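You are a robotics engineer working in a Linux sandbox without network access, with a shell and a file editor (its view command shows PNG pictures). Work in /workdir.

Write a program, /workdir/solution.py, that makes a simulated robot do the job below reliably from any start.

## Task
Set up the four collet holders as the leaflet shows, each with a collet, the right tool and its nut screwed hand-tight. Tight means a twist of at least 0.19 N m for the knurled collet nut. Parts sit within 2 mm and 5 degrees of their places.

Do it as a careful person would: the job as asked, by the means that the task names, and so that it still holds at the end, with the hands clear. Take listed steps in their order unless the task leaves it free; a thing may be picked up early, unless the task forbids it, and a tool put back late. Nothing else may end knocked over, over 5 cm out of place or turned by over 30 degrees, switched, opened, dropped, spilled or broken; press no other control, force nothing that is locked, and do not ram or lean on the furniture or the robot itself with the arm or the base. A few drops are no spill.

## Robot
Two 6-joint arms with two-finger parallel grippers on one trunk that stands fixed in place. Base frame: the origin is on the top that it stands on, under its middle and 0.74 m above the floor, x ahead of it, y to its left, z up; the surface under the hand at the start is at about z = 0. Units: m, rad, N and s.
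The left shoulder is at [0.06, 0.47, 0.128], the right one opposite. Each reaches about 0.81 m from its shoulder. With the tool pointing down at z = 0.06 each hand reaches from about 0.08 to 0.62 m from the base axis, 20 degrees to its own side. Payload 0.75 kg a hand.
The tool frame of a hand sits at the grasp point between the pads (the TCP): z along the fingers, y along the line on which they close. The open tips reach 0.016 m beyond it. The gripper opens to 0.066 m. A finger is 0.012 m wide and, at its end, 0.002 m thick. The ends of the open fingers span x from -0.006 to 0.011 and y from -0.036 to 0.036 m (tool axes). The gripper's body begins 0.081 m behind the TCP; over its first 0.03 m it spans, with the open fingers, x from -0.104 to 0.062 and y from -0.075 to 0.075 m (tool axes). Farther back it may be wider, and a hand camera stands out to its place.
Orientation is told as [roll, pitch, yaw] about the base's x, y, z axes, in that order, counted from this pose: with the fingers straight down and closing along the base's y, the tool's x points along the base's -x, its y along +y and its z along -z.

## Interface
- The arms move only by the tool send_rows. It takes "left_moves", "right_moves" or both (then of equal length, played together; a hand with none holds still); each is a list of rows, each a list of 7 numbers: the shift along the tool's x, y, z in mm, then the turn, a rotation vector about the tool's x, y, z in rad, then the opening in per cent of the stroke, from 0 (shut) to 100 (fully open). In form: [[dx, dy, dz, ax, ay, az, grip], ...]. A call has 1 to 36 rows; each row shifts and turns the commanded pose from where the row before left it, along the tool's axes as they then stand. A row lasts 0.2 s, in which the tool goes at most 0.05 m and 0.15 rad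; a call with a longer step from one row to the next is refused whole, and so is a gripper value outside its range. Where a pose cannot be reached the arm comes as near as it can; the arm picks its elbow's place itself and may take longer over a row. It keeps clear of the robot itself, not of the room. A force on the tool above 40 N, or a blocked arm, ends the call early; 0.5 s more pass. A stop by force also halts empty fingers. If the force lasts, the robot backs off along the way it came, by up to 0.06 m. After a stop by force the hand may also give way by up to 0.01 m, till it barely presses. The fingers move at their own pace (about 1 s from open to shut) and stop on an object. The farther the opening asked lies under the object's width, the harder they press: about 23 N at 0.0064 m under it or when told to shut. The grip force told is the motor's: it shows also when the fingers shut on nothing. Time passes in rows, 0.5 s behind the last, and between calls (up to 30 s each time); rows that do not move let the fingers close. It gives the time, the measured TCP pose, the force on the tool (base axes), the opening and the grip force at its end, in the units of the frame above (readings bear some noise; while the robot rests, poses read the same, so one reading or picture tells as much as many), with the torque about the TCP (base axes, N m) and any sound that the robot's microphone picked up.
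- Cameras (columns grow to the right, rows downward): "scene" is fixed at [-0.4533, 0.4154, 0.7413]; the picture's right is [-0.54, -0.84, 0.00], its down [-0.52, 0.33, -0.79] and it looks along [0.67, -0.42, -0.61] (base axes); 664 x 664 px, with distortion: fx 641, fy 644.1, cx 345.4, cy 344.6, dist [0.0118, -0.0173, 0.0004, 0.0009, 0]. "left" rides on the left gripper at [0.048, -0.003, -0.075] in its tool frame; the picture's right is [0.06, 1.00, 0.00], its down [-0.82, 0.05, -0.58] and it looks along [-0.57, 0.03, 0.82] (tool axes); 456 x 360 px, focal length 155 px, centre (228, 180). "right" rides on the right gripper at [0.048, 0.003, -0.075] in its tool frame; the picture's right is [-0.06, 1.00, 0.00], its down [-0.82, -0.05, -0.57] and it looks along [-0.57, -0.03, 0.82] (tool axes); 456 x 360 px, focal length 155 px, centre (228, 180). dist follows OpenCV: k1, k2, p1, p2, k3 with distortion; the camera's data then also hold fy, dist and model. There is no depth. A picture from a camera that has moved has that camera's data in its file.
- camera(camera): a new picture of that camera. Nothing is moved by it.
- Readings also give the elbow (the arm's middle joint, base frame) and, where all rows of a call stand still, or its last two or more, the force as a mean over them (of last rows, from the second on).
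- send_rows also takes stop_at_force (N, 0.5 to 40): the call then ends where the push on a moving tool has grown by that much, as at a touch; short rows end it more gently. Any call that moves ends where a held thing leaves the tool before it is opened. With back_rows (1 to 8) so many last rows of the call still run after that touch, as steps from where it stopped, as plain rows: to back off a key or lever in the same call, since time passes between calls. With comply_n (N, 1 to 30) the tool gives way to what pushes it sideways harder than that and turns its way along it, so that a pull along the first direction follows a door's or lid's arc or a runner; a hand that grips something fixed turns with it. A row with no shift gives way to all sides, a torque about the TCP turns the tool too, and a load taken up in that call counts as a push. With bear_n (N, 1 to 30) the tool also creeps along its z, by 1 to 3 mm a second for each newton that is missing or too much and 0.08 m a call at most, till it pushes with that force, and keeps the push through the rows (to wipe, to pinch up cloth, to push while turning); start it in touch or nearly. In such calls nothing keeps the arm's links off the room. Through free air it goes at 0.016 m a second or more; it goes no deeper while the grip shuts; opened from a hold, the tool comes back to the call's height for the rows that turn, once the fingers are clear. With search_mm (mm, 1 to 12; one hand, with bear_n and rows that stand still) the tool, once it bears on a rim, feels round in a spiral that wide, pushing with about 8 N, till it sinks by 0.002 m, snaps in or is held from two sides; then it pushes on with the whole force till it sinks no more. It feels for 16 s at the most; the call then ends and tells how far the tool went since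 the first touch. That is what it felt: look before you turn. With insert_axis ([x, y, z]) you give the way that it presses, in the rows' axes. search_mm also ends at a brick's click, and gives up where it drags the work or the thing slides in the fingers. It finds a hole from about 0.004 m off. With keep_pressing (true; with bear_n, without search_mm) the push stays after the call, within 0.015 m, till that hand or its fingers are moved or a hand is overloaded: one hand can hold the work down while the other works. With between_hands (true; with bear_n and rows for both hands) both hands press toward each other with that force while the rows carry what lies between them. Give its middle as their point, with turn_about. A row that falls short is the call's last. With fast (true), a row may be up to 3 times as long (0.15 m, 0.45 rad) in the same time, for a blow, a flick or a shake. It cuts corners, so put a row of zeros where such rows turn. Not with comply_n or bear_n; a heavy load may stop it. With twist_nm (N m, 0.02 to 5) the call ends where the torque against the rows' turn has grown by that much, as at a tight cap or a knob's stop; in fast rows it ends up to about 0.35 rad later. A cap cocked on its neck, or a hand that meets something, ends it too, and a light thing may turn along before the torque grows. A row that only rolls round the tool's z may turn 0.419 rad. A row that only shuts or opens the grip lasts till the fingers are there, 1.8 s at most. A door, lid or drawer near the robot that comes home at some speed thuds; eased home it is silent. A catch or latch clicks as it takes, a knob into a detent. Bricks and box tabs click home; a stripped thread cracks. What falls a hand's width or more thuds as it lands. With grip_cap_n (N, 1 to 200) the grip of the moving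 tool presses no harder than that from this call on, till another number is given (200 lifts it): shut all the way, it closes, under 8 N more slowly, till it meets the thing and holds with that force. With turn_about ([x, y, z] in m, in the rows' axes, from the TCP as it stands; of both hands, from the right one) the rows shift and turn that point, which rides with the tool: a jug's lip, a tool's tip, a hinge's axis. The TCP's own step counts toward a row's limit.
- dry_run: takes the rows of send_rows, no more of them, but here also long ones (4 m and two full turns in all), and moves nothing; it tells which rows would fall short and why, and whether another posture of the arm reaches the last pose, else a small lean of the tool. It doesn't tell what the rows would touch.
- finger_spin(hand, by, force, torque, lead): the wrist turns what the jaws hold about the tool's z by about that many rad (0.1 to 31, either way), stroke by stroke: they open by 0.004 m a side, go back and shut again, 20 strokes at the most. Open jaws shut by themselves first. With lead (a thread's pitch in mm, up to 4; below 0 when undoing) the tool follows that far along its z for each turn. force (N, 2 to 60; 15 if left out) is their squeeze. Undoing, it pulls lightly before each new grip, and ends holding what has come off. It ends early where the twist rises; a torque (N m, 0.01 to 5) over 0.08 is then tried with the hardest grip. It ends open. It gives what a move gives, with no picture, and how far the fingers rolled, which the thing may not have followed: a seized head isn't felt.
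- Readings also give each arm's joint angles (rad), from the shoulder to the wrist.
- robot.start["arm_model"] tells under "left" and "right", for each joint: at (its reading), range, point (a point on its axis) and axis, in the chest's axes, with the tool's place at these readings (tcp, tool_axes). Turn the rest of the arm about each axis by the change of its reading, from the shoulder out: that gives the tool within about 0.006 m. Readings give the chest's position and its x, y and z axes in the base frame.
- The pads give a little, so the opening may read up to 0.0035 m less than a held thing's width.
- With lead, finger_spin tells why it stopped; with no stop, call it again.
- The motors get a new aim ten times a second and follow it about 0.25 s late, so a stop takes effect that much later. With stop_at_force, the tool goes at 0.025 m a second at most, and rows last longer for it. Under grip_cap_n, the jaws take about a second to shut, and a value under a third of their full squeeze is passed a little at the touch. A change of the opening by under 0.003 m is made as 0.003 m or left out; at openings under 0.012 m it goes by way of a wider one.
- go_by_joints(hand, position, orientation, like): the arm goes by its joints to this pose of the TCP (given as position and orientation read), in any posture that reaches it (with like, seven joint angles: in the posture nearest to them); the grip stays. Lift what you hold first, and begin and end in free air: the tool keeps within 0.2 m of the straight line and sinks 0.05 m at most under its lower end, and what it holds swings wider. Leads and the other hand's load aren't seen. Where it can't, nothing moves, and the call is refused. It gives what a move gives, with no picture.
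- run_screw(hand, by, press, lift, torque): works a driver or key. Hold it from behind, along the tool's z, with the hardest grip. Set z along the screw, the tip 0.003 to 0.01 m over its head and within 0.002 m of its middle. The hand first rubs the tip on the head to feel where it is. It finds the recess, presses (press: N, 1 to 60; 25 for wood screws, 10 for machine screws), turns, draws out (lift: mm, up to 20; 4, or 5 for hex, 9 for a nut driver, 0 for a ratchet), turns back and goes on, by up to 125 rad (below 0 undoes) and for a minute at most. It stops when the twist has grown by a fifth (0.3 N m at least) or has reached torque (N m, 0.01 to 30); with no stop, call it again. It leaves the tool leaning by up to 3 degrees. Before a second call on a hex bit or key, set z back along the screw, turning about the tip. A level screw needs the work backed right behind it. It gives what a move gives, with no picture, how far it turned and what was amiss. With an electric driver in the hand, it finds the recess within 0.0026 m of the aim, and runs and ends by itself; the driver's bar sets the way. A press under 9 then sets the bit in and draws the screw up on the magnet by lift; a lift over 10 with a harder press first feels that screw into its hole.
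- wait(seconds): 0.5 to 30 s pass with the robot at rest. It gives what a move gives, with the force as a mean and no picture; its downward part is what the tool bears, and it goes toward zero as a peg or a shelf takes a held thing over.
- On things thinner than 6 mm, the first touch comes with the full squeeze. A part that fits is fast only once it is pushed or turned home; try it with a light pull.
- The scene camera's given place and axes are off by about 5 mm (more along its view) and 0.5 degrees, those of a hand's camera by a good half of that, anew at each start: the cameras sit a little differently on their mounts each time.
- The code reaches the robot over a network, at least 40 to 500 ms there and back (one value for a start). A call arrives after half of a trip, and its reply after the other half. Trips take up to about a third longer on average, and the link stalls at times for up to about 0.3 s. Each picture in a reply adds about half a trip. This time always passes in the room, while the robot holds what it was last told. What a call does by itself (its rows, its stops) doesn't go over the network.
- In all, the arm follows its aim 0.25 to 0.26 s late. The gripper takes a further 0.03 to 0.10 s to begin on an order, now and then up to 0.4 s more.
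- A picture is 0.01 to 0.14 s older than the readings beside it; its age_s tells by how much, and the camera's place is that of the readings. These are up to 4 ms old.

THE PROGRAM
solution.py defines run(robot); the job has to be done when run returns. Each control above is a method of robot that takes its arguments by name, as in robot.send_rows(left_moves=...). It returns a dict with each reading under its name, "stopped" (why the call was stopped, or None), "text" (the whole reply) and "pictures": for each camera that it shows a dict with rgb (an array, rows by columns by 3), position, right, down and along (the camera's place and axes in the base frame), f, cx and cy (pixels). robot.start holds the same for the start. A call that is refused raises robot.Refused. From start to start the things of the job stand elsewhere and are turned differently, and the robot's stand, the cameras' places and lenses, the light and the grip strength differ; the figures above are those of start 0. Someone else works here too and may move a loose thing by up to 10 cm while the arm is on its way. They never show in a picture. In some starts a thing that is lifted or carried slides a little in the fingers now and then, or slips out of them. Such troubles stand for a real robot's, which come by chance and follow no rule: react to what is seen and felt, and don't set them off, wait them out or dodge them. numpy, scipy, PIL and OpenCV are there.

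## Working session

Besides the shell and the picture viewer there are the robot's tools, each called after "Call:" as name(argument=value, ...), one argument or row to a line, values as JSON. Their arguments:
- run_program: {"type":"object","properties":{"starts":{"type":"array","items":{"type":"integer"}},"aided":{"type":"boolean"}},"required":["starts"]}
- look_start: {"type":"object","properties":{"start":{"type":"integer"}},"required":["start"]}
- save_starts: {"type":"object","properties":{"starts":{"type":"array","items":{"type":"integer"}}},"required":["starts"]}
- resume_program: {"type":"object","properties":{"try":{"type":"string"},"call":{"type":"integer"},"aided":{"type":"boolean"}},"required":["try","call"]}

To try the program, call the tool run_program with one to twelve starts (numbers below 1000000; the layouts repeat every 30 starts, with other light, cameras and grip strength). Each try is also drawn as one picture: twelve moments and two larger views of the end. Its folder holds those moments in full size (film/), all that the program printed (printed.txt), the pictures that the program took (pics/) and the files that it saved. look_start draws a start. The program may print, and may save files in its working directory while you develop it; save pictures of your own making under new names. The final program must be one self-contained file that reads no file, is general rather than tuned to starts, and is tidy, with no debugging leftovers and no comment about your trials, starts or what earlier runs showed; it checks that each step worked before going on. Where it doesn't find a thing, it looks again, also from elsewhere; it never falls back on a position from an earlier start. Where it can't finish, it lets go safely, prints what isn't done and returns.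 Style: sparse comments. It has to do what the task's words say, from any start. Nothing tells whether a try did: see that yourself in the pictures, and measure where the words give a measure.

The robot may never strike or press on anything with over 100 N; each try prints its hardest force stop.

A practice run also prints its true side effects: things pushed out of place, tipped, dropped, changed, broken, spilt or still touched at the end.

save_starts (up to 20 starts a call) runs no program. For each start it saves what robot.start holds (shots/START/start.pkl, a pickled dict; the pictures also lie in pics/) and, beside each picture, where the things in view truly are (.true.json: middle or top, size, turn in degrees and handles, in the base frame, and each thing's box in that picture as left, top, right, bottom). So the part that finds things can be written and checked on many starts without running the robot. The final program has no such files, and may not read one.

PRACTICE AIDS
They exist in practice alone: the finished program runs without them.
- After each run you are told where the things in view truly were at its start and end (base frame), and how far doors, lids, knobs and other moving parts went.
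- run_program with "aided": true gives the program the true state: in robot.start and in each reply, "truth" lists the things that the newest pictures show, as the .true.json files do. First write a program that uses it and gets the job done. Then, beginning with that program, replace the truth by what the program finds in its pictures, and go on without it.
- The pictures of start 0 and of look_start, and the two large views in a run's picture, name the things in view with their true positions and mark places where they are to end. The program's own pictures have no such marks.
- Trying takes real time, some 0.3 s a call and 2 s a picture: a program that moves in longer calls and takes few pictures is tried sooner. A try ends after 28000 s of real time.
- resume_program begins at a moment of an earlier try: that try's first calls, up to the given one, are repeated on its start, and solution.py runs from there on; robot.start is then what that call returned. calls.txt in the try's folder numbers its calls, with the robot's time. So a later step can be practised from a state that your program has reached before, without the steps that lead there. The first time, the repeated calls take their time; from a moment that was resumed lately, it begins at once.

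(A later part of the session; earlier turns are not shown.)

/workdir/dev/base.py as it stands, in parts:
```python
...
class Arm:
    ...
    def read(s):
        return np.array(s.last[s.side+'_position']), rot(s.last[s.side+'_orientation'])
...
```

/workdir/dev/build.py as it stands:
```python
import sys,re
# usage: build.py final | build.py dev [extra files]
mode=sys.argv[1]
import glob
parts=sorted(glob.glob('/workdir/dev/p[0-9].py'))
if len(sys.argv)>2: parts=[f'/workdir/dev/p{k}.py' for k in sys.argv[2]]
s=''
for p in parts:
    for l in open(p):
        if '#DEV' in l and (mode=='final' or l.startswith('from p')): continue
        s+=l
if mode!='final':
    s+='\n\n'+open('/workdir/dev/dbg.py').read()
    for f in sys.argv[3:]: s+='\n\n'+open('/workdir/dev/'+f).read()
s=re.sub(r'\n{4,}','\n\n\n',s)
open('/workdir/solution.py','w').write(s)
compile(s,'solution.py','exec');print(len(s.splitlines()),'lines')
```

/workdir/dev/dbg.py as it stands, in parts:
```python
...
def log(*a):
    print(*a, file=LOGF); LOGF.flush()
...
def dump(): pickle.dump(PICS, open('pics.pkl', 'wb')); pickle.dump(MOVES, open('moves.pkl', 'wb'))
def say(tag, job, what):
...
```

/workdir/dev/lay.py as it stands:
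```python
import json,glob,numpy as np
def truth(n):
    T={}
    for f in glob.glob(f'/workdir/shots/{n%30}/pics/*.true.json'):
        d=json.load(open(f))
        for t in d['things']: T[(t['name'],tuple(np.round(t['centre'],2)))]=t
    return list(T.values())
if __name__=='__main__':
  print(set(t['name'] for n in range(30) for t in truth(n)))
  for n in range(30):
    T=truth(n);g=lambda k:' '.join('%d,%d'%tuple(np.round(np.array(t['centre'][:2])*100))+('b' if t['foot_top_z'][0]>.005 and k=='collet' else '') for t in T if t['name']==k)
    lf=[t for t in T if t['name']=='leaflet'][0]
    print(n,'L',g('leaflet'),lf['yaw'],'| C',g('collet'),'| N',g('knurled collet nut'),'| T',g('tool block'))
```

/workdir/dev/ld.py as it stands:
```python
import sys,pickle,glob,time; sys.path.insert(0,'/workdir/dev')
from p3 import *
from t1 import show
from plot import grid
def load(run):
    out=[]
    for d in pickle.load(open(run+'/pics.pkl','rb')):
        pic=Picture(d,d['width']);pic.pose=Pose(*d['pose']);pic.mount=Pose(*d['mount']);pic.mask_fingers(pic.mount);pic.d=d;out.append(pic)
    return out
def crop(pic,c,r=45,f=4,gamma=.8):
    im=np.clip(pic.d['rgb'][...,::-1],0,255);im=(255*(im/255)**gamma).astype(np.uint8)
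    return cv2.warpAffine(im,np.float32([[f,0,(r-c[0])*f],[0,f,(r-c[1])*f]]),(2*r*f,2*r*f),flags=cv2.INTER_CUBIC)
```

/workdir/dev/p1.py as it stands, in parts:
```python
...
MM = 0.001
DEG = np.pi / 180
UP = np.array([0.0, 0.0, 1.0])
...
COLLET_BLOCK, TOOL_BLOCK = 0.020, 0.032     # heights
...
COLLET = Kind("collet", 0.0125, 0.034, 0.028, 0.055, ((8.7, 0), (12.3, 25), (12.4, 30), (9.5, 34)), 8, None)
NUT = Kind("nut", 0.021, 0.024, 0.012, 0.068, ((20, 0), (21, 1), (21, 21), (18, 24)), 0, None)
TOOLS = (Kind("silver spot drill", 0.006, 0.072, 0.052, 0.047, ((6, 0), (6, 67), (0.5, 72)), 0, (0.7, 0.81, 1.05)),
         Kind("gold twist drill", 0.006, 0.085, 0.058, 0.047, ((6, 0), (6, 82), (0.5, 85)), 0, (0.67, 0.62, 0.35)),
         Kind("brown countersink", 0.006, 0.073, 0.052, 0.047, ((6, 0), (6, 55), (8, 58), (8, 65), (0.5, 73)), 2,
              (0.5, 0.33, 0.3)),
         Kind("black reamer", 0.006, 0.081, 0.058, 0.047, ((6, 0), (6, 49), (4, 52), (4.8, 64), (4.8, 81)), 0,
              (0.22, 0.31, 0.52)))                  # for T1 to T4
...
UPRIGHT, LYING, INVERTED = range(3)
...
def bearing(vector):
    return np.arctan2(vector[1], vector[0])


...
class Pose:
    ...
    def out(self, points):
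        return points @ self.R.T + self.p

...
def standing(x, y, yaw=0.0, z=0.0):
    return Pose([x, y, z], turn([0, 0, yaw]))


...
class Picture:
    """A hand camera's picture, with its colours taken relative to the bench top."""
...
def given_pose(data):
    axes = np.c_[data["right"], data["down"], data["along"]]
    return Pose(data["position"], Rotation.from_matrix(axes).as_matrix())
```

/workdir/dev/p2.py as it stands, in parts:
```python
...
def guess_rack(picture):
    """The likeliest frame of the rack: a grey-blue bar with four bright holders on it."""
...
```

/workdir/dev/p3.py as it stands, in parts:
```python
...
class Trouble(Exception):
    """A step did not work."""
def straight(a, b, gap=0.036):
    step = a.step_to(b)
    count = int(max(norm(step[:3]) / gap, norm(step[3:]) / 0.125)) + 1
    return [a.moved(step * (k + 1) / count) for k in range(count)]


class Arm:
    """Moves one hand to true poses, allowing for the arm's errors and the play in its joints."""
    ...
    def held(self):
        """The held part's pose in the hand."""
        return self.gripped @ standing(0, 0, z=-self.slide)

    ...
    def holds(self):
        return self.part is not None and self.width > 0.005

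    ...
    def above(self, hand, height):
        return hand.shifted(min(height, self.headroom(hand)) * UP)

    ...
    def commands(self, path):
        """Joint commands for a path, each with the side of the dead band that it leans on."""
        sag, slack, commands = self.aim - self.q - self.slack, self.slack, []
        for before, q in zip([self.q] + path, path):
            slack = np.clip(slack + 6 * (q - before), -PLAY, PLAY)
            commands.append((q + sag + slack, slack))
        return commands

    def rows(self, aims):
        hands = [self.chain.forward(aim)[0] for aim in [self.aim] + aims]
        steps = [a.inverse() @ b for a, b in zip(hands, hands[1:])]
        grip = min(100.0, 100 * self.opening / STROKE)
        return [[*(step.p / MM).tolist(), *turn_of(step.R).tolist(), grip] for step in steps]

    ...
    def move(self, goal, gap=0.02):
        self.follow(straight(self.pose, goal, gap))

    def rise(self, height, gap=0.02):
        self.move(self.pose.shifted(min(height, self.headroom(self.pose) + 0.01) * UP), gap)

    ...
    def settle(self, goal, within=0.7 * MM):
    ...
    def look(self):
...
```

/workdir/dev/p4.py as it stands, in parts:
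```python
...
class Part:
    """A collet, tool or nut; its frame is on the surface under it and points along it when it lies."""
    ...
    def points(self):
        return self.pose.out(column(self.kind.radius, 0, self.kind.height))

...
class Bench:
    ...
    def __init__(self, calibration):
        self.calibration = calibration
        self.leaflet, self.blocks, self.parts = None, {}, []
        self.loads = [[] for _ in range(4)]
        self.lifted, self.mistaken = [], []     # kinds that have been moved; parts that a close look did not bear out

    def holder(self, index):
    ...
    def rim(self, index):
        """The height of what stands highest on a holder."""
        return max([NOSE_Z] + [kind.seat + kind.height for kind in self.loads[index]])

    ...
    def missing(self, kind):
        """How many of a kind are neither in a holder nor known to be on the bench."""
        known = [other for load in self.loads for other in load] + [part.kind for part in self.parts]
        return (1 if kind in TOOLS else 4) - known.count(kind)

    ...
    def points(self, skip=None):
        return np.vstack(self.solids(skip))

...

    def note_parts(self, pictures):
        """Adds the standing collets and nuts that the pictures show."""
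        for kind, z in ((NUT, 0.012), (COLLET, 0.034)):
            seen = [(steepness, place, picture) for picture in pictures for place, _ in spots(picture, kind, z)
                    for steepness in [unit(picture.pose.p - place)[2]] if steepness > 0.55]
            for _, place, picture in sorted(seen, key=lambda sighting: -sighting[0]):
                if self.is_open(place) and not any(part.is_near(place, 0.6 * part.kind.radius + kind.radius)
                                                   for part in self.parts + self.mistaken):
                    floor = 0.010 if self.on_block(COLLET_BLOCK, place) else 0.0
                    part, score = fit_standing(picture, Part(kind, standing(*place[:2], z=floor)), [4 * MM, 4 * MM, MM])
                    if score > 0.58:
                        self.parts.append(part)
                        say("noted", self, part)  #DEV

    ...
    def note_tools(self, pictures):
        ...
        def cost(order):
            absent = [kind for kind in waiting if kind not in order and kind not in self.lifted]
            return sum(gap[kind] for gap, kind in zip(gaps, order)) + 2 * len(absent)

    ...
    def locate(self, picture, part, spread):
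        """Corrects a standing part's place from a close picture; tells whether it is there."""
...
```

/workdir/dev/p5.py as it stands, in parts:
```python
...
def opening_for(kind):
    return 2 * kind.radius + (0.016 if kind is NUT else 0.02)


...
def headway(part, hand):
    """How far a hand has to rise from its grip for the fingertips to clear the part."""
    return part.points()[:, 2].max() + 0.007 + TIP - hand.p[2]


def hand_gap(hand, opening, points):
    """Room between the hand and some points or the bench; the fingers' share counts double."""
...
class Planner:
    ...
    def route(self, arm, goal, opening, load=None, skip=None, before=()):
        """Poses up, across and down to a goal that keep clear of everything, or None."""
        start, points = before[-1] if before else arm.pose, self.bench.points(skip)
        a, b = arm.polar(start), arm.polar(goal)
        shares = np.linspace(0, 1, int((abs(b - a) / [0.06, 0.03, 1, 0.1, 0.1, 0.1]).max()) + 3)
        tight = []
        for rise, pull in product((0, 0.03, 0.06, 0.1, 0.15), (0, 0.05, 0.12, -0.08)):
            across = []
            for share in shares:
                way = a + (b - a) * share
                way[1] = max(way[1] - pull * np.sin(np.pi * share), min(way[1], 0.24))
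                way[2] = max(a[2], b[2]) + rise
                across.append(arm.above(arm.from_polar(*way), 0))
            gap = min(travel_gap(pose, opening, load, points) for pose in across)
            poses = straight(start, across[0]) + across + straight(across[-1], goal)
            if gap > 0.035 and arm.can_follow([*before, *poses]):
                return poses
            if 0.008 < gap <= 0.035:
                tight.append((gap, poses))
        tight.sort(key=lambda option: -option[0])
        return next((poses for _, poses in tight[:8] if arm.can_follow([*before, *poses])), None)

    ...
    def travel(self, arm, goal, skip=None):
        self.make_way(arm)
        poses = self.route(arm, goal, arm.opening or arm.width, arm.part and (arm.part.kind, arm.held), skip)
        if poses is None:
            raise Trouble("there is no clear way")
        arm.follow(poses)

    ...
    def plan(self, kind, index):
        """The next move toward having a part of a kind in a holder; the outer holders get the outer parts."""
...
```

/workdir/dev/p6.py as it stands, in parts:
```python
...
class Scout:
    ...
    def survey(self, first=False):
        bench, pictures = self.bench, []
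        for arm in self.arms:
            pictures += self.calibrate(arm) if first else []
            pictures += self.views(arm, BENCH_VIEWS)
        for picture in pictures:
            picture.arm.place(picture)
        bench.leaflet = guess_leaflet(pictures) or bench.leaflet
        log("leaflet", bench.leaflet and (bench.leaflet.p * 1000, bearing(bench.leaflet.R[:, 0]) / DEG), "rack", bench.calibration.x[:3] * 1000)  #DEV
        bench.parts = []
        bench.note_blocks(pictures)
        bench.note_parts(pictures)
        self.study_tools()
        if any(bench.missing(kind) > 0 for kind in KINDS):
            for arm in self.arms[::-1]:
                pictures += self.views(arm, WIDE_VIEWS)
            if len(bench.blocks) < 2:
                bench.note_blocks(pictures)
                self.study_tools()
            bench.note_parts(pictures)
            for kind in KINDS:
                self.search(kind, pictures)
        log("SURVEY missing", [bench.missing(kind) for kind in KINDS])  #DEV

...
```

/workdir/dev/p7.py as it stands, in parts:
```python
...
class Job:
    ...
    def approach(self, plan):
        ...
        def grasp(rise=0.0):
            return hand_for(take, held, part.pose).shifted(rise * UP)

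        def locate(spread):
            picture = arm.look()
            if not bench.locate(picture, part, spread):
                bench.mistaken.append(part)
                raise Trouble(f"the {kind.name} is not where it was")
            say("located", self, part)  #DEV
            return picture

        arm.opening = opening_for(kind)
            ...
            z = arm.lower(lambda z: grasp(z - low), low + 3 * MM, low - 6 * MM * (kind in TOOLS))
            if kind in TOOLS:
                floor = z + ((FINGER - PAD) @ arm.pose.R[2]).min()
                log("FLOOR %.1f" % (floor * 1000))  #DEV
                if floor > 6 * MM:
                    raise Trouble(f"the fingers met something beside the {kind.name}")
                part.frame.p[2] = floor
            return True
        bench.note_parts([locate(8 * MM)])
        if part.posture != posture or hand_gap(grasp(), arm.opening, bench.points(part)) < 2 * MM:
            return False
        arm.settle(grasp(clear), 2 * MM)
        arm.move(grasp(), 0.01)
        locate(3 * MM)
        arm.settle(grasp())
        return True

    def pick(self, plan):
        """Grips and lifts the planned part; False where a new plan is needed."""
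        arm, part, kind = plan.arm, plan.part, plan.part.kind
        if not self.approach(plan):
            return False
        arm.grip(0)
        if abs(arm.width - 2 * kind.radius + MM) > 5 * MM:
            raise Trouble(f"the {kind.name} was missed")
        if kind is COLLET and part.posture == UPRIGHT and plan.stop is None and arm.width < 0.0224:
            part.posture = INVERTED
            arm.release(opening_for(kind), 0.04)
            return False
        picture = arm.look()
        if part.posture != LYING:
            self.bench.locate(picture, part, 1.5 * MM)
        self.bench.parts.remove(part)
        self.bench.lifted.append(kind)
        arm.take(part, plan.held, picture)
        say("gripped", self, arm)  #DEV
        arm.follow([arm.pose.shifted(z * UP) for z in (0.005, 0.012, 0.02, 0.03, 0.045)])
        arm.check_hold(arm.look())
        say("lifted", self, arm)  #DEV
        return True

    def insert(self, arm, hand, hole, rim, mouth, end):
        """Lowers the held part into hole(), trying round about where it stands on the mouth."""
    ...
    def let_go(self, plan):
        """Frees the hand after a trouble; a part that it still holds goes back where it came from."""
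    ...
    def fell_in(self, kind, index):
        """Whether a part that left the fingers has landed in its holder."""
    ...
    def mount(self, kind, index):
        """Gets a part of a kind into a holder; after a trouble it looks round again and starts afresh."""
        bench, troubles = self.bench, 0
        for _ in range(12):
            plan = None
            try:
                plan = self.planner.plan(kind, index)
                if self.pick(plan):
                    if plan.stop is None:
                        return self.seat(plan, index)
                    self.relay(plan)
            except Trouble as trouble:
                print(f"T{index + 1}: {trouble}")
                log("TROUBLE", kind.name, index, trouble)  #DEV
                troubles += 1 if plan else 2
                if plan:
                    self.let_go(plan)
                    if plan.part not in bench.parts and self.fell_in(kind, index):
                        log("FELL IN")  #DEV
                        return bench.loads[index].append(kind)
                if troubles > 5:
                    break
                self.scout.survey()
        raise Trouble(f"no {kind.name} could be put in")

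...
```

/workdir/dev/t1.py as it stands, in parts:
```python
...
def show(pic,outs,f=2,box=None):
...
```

```bash
cd /workdir/dev && python3 - <<'EOF'
def sub(f,*pairs):
    s=open(f).read()
    for a,b in zip(pairs[::2],pairs[1::2]):
        assert a in s,(f,a)
        s=s.replace(a,b)
    open(f,'w').write(s)
open('ed.py','w').write('''def sub(f,*pairs):
    s=open('/workdir/dev/'+f).read()
    for a,b in zip(pairs[::2],pairs[1::2]):
        assert a in s,(f,a)
        s=s.replace(a,b)
    open('/workdir/dev/'+f,'w').write(s)
''')
sub('p5.py','''            poses = straight(start, across[0]) + across + straight(across[-1], goal)
''','''            corners = [start, across[0], *across, across[-1], goal]
            poses = [pose for p, q in zip(corners, corners[1:]) for pose in straight(p, q)]
''')
sub('p4.py','''        self.lifted, self.mistaken = [], []     # kinds that have been moved; parts that a close look did not bear out
''','''        self.lifted, self.mistaken = [], []     # parts once taken up, and those that a close look did not bear out
''','''    def note_parts(self, pictures):
        """Adds the standing collets and nuts that the pictures show."""''','''    def note_parts(self, pictures, doubted=()):
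        """Adds the standing collets and nuts that the pictures show, except where some doubted ones were."""''',
'for part in self.parts + self.mistaken):','for part in [*self.parts, *doubted]):',
'''            absent = [kind for kind in waiting if kind not in order and kind not in self.lifted]
''','''            absent = set(waiting) - set(order) - {part.kind for part in self.lifted}
''')
sub('p6.py','''        bench.note_parts(pictures)
        self.study''','''        bench.note_parts(pictures, bench.mistaken)
        self.study''','''            bench.note_parts(pictures)
''','''            bench.note_parts(pictures, bench.mistaken)
''')
sub('p7.py','''        def locate(spread):
            picture = arm.look()
            if not bench.locate(picture, part, spread):
                bench.mistaken.append(part)
                raise Trouble(f"the {kind.name} is not where it was")
            say("located", self, part)  #DEV
            return picture
''','''        def is_there(spread):
            picture = arm.look()
            there = bench.locate(picture, part, spread)
            say("located %d" % there, self, part)  #DEV
            if not there:
                bench.parts.remove(part)
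                bench.mistaken.append(part)
            bench.note_parts([picture])
            if bench.missing(kind) > 0 and not there:
                raise Trouble(f"the {kind.name} is not where it was")
            return there and part.posture == posture and hand_gap(grasp(), arm.opening, bench.points(part)) > 2 * MM
''','''        bench.note_parts([locate(8 * MM)])
        if part.posture != posture or hand_gap(grasp(), arm.opening, bench.points(part)) < 2 * MM:
            return False
        arm.settle(grasp(clear), 2 * MM)
        arm.move(grasp(), 0.01)
        locate(3 * MM)
        arm.settle(grasp())
        return True
''','''        if not is_there(8 * MM):
            return False
        arm.settle(grasp(clear), 2 * MM)
        arm.move(grasp(), 0.01)
        if not bench.locate(arm.look(), part, 3 * MM):
            raise Trouble(f"the {kind.name} is not between the fingers")
        say("located", self, part)  #DEV
        arm.settle(grasp())
        return True
''','self.bench.lifted.append(kind)','self.bench.lifted.append(part)',
'''                if plan:
                    self.let_go(plan)
                    if plan.part not in bench.parts and self.fell_in(kind, index):
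                        log("FELL IN")  #DEV
                        return bench.loads[index].append(kind)
''','''                if plan:
                    loose = plan.part in bench.lifted and not plan.arm.holds()
                    self.let_go(plan)
                    if loose and plan.stop is None and self.fell_in(kind, index):
                        log("FELL IN")  #DEV
                        return bench.loads[index].append(kind)
''')
EOF
cat > mock.py <<'EOF'
import sys,pickle,time;sys.path.insert(0,'/workdir/dev')
import builtins
VERB=[0]
builtins.log=lambda *a:print(*a) if VERB[0] else None
builtins.say=builtins.trace=builtins.keep=lambda *a,**k:None
from p7 import *
from lay import truth
np.set_printoptions(suppress=True,precision=0,linewidth=220)
NAMES={'collet':COLLET,'knurled collet nut':NUT,**{k.name.split(' ',1)[1]:k for k in TOOLS}}
class Robot:
    class Refused(Exception):pass
    def __init__(s,n): s.start=pickle.load(open(f'/workdir/shots/{n}/start.pkl','rb'));s.n=0
    def dry_run(s,**k): s.n+=1;return "every row is in reach"
def play(self,commands):
    self.rows([a for a,_ in commands])
    self.aim,self.slack=commands[-1];self.q=self.aim-self.slack
Arm.play=play;Arm.look=lambda s:None
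def make(n):
    r=Robot(n);job=Job(r);b=job.bench;T=truth(n);job.robot=r
    b.calibration.x[:3]=RACKS[n%30]
    for t in T:
        c=np.array(t['centre'])
        if t['name']=='leaflet':
            f=standing(*c[:2],(t['yaw']%180-90)*DEG);b.leaflet=f@standing(-.0965,0)
        elif 'block' in t['name']: b.blocks[TOOL_BLOCK if 'tool' in t['name'] else COLLET_BLOCK]=standing(*c[:2],t['yaw']*DEG)
        elif t['name'] in NAMES:
            b.parts.append(Part(NAMES[t['name']],standing(*c[:2],z=t['foot_top_z'][0])) if t['tilt']<10 else Part(COLLET,standing(*c[:2],1.),LYING))
    return job
def do(job,kind,index):
    b,P=job.bench,job.planner;out=''
    for _ in range(4):
        p=P.plan(kind,index);arm=p.arm;arm.opening=opening_for(kind)
        g=[1000*hand_gap(h,opening_for(kind),b.points(p.part)) for h in(p.take,p.put)]
        P.travel(arm,arm.above(p.take,headway(p.part,p.take)+.035),p.part);arm.move(p.take);b.parts.remove(p.part)
        arm.part,arm.gripped,arm.opening,arm.width=p.part,p.held,0,2*kind.radius;arm.rise(.045)
        out+='%s%.0f%s'%(arm.side[0],np.arctan2(-p.held.R[0,2],-p.held.R[2,2])/DEG,'' if min(g)>12 else '(%.0f,%.0f)'%tuple(g))
        P.travel(arm,arm.above(p.put,.06 if p.stop is not None else b.rim(index)+.026-kind.seat));arm.move(p.put);arm.part=None;arm.opening=opening_for(kind);arm.rise(.02)
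        if p.stop is None: b.loads[index].append(kind);return out
        pose=p.put@p.held;b.parts.append(Part(kind,standing(*pose.out(kind.height/2*UP)[:2],bearing(pose.R[:,2])),p.stop));out+='>'
    raise Trouble('loop '+out)
STEPS=[(COLLET,i) for i in(3,2,1,0)]+[(TOOLS[i],i) for i in(3,2,0,1)]+[(NUT,i) for i in range(4)]
RACKS=pickle.load(open('/tmp/racks.pkl','rb'))
if __name__=='__main__':
  for n in eval(sys.argv[1]):
    job=make(n);t0=time.time();o=[]
    for kind,i in STEPS:
        try: o.append(do(job,kind,i))
        except Trouble as t: o.append('!'+str(t));job.arms[0].part=job.arms[1].part=None
    print(n,' '.join(o),'%.0fs %d'%(time.time()-t0,job.robot.n),flush=True)
EOF
grep -h "^leaflet" ../runs/01[78]*/log.txt | sed -E 's/np.float64//g' | awk '!s[$0]++' | cut -c1-150 | head -30; grep -l "^leaflet" ../runs/01[78]*/log.txt | wc -l
```

```text
leaflet (array([405., -70.,   0.]), (-10.0)) rack [238.02   2.76  13.76]
leaflet (array([540.,  30.,   0.]), (-10.0)) rack [335.12 -56.9  -19.36]
leaflet (array([540.,  35.,   0.]), (-10.0)) rack [335.12 -56.9  -19.36]
leaflet (array([490., -15.,   0.]), (4.0)) rack [337.33  49.58  -6.53]
leaflet (array([440., -35.,   0.]), (-2.0)) rack [282.67  49.55  -5.34]
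leaflet (array([440., -40.,   0.]), (-2.0)) rack [282.67  49.55  -5.34]
leaflet (array([435., -40.,   0.]), (0.0)) rack [281.14  50.04   1.55]
leaflet (array([435., -45.,   0.]), (0.0)) rack [281.14  50.04   1.55]
leaflet (array([440., -40.,   0.]), (0.0)) rack [281.14  50.04   1.55]
leaflet (array([475.,  45.,   0.]), (16.0)) rack [294.09   0.76  -1.06]
leaflet (array([475.,  40.,   0.]), (18.0)) rack [294.54  -0.02   0.77]
leaflet (array([475.,  45.,   0.]), (18.0)) rack [294.54  -0.02   0.77]
leaflet (array([460.,  65.,   0.]), (-12.0)) rack [281.56 -53.3    2.93]
leaflet (array([415.,  50.,   0.]), (-10.0)) rack [280.82  45.28  -3.85]
leaflet (array([420., 115.,   0.]), (8.0)) rack [283.55   4.33   7.91]
leaflet (array([420., 120.,   0.]), (8.0)) rack [283.43   4.96  10.82]
leaflet (array([370., -70.,   0.]), (-12.0)) rack [182.93   4.75   9.47]
leaflet (array([520.,  40.,   0.]), (-6.0)) rack [343.39 -52.42   0.7 ]
leaflet (array([485.,   0.,   0.]), (-6.0)) rack [325.36   5.     3.64]
leaflet (array([490., -25.,   0.]), (12.0)) rack [334.61   0.08  11.38]
leaflet (array([ 445., -170.,    0.]), (-14.0)) rack [ 333.54 -101.82    5.21]
leaflet (array([ 490., -105.,    0.]), (8.0)) rack [282.28 -48.81   3.11]
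leaflet (array([480.,  30.,   0.]), (4.0)) rack [335.61 -99.06   5.63]
leaflet (array([470., -35.,   0.]), (10.0)) rack [ 334.61 -101.71    3.44]
leaflet (array([ 370., -100.,    0.]), (-2.0)) rack [277.75 -54.36 -11.38]
leaflet (array([385.,  55.,   0.]), (-2.0)) rack [279.5  -50.89   4.36]
leaflet (array([495.,  65.,   0.]), (-20.0)) rack [336.61 -98.54  10.73]
leaflet (array([455., -85.,   0.]), (2.0)) rack [289.68 -48.62  -1.18]
20
```

```bash
cd /workdir/dev && cat > t22.py <<'EOF'
from ld import *
R=[]
for n in range(30):
    d=pickle.load(open(f'/workdir/shots/{n}/start.pkl','rb'))['pictures']['scene'];p=Picture(d,0);p.pose=given_pose(d);g=guess_rack(p)
    R.append([.1855+.05*round((g.p[0]-.1855)/.05),.05*round(g.p[1]/.05),0]);print(n,np.round(g.p[:2]*1000),round(bearing(g.R[:,0])/DEG),end='; ')
pickle.dump(R,open('/tmp/racks.pkl','wb'));pickle.dump(R,open('racks.pkl','wb'))
EOF
python3 t22.py; echo; (python3 mock.py 'range(0,15)' > /tmp/m1.txt 2>&1 &  python3 mock.py 'range(15,30)' > /tmp/m2.txt 2>&1; wait); cat /tmp/m1.txt /tmp/m2.txt
```

```text
0 [276.  52.] -3; 1 [228. -12.] -3; 2 [272.  52.] 0; 3 [292. -40.] 0; 4 [280.  40.] 0; 5 [288. -16.] 0; 6 [176.  28.] 0; 7 [320. -76.] 3; 8 [320.   4.] 9; 9 [332.  -4.] 0; 10 [ 324. -112.] 0; 11 [336. -60.] 0; 12 [288. -60.] 0; 13 [332. -12.] 0; 14 [320. -92.] -3; 15 [ 340. -104.] -3; 16 [316.  44.] -3; 17 [276. -64.] 0; 18 [280. -56.] 0; 19 [292.  -4.] 0; 20 [ 320. -108.] -3; 21 [ 332. -104.] 0; 22 [ 240. -100.] 0; 23 [336.  44.] -3; 24 [292. -40.] 0; 25 [264. -56.] -3; 26 [272. -48.] 0; 27 [320. -12.] -3; 28 [180. -60.] 12; 29 [284.   8.] -3; 
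0 l10 l-0 l-0 l-0 r-0 r-0 r38 r20 l-0 l-10 l-0 r-0 18s 95
1 l20 l-0 l-0 l-0 r-0 r-0 r20 r-0 l-0 l-10 r-10 r-0 17s 99
2 l10 l-0 l-0 l-0 r-0 r-0 r38 r20 l-0 l-0 l-0 r-0 14s 93
3 l38 l-20 l-0 l-0 r-0 r-0 r20 r-0 l-0 r-0 r-0 r-0 17s 111
4 l10 l-0 l-0 l-0 r-0 r-0 l38 r20 l-0 l-10 l-0 r-0 17s 94
5 l30 l-0 l-0 l-0 r-0 r-0 r30 r10 l-0 l-0 r-0 r30 17s 97
6 l-0 l-0 l-0 l-0 r-0 r-0 r30 r10 l-0 l-10 r-0 r-0 18s 94
7 r30 l38 l20 l-0 r-0 r-0 r10 r-0 l-0 r-0 r-0 r-0 15s 100
8 l30 l10 l-0 l-0 r-0 r-0 r30 r20 l-0 l-0 r-0 r-0 14s 96
9 l30 l10 l-0 l-0 r-0 r-0 r30 r20 l-0 l-0 r-0 r-0 16s 105
10 r-0 r10 l20 l-0 r-0 r-0 r10 r-0 l-0 r-0 r-0 r-10 14s 87
11 r10 l20 l-0 l-0 r-0 r-0 r20 r-0 l-0 r-0 r-10 r-0 16s 91
12 r20 l20 l-0 l-0 r-0 r-0 r20 r-0 l-0 r-0 r-0 r-0 13s 91
13 l30 l10 l-0 l-0 r-0 r-0 r30 r20 l-0 l-0 r-0 r-0 14s 96
14 r-0 l38 l20 l-0 r-0 r-0 r10 r-0 l-0 r-0 r-0 r-0 14s 91
15 r-0 r38 l20 l-0 r-0 r-0 r10 r-0 l-0 r-0 r-10 r-0 15s 91
16 l20 l-0 l-0 l-0 r-0 r10 r45 r30 l-0 l-10 l-0 r-0 16s 100
17 r20 l20 l-0 l-0 r-0 r-0 r20 r-0 l-0 r-0 r-0 r-0 15s 91
18 l38 l20 l-0 !no collet was found r-0 r-0 r-10 r-0 l-0 r-10 r-0 r-0 17s 92
19 r20 l30 l-0 l-0 r-0 r-0 r30 r10 l-10 l-0 r-0 r-0 15s 100
20 r-0 l38 l20 l-0 r-0 r-0 r10 r-0 l-0 r-0 r-10 r-0 15s 93
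21 r10 l38 r20 l-0 r-0 r-0 r10 r-0 l-0 r-0 r-0 r-0 15s 92
22 r20 l30 l-0 l-0 r-0 r-0 r-0 r-0 l-0 r-0 r-0 r-0 18s 89
23 l20 l-0 l-0 l-0 r-0 r10 l30 r30 l-0 l-0 l-0 r-10 15s 97
24 l38 l20 l-0 l-42>l-0 r-0 r-0 r20 r-0 l-10 r-0 r-0 r-0 16s 103
25 l38 l20 l-0 l-0 r-0 r-0 r20 r-0 l-0 r-0 r-0 r-0 15s 95
26 r38 l20 l-0 l-0 r-0 r-0 r20 r-0 l-0 l-10 r-0 r-10 16s 101
27 l30 l10 l-0 l-0 r-0 r-0 r30 r20 l-0 l-0 r-0 r-0 13s 96
28 l30 l10 l-0 l-0 r-0 r-0 r-10 r-0 l-0 l30 r-10 r30 20s 109
29 r20 l-0 l-0 l-0 r-0 r-0 r30 r10 l-0 l-0 r-10 r-0 15s 93
```

```bash
cd /workdir && python3 dev/build.py dev
```

```text
1870 lines
```

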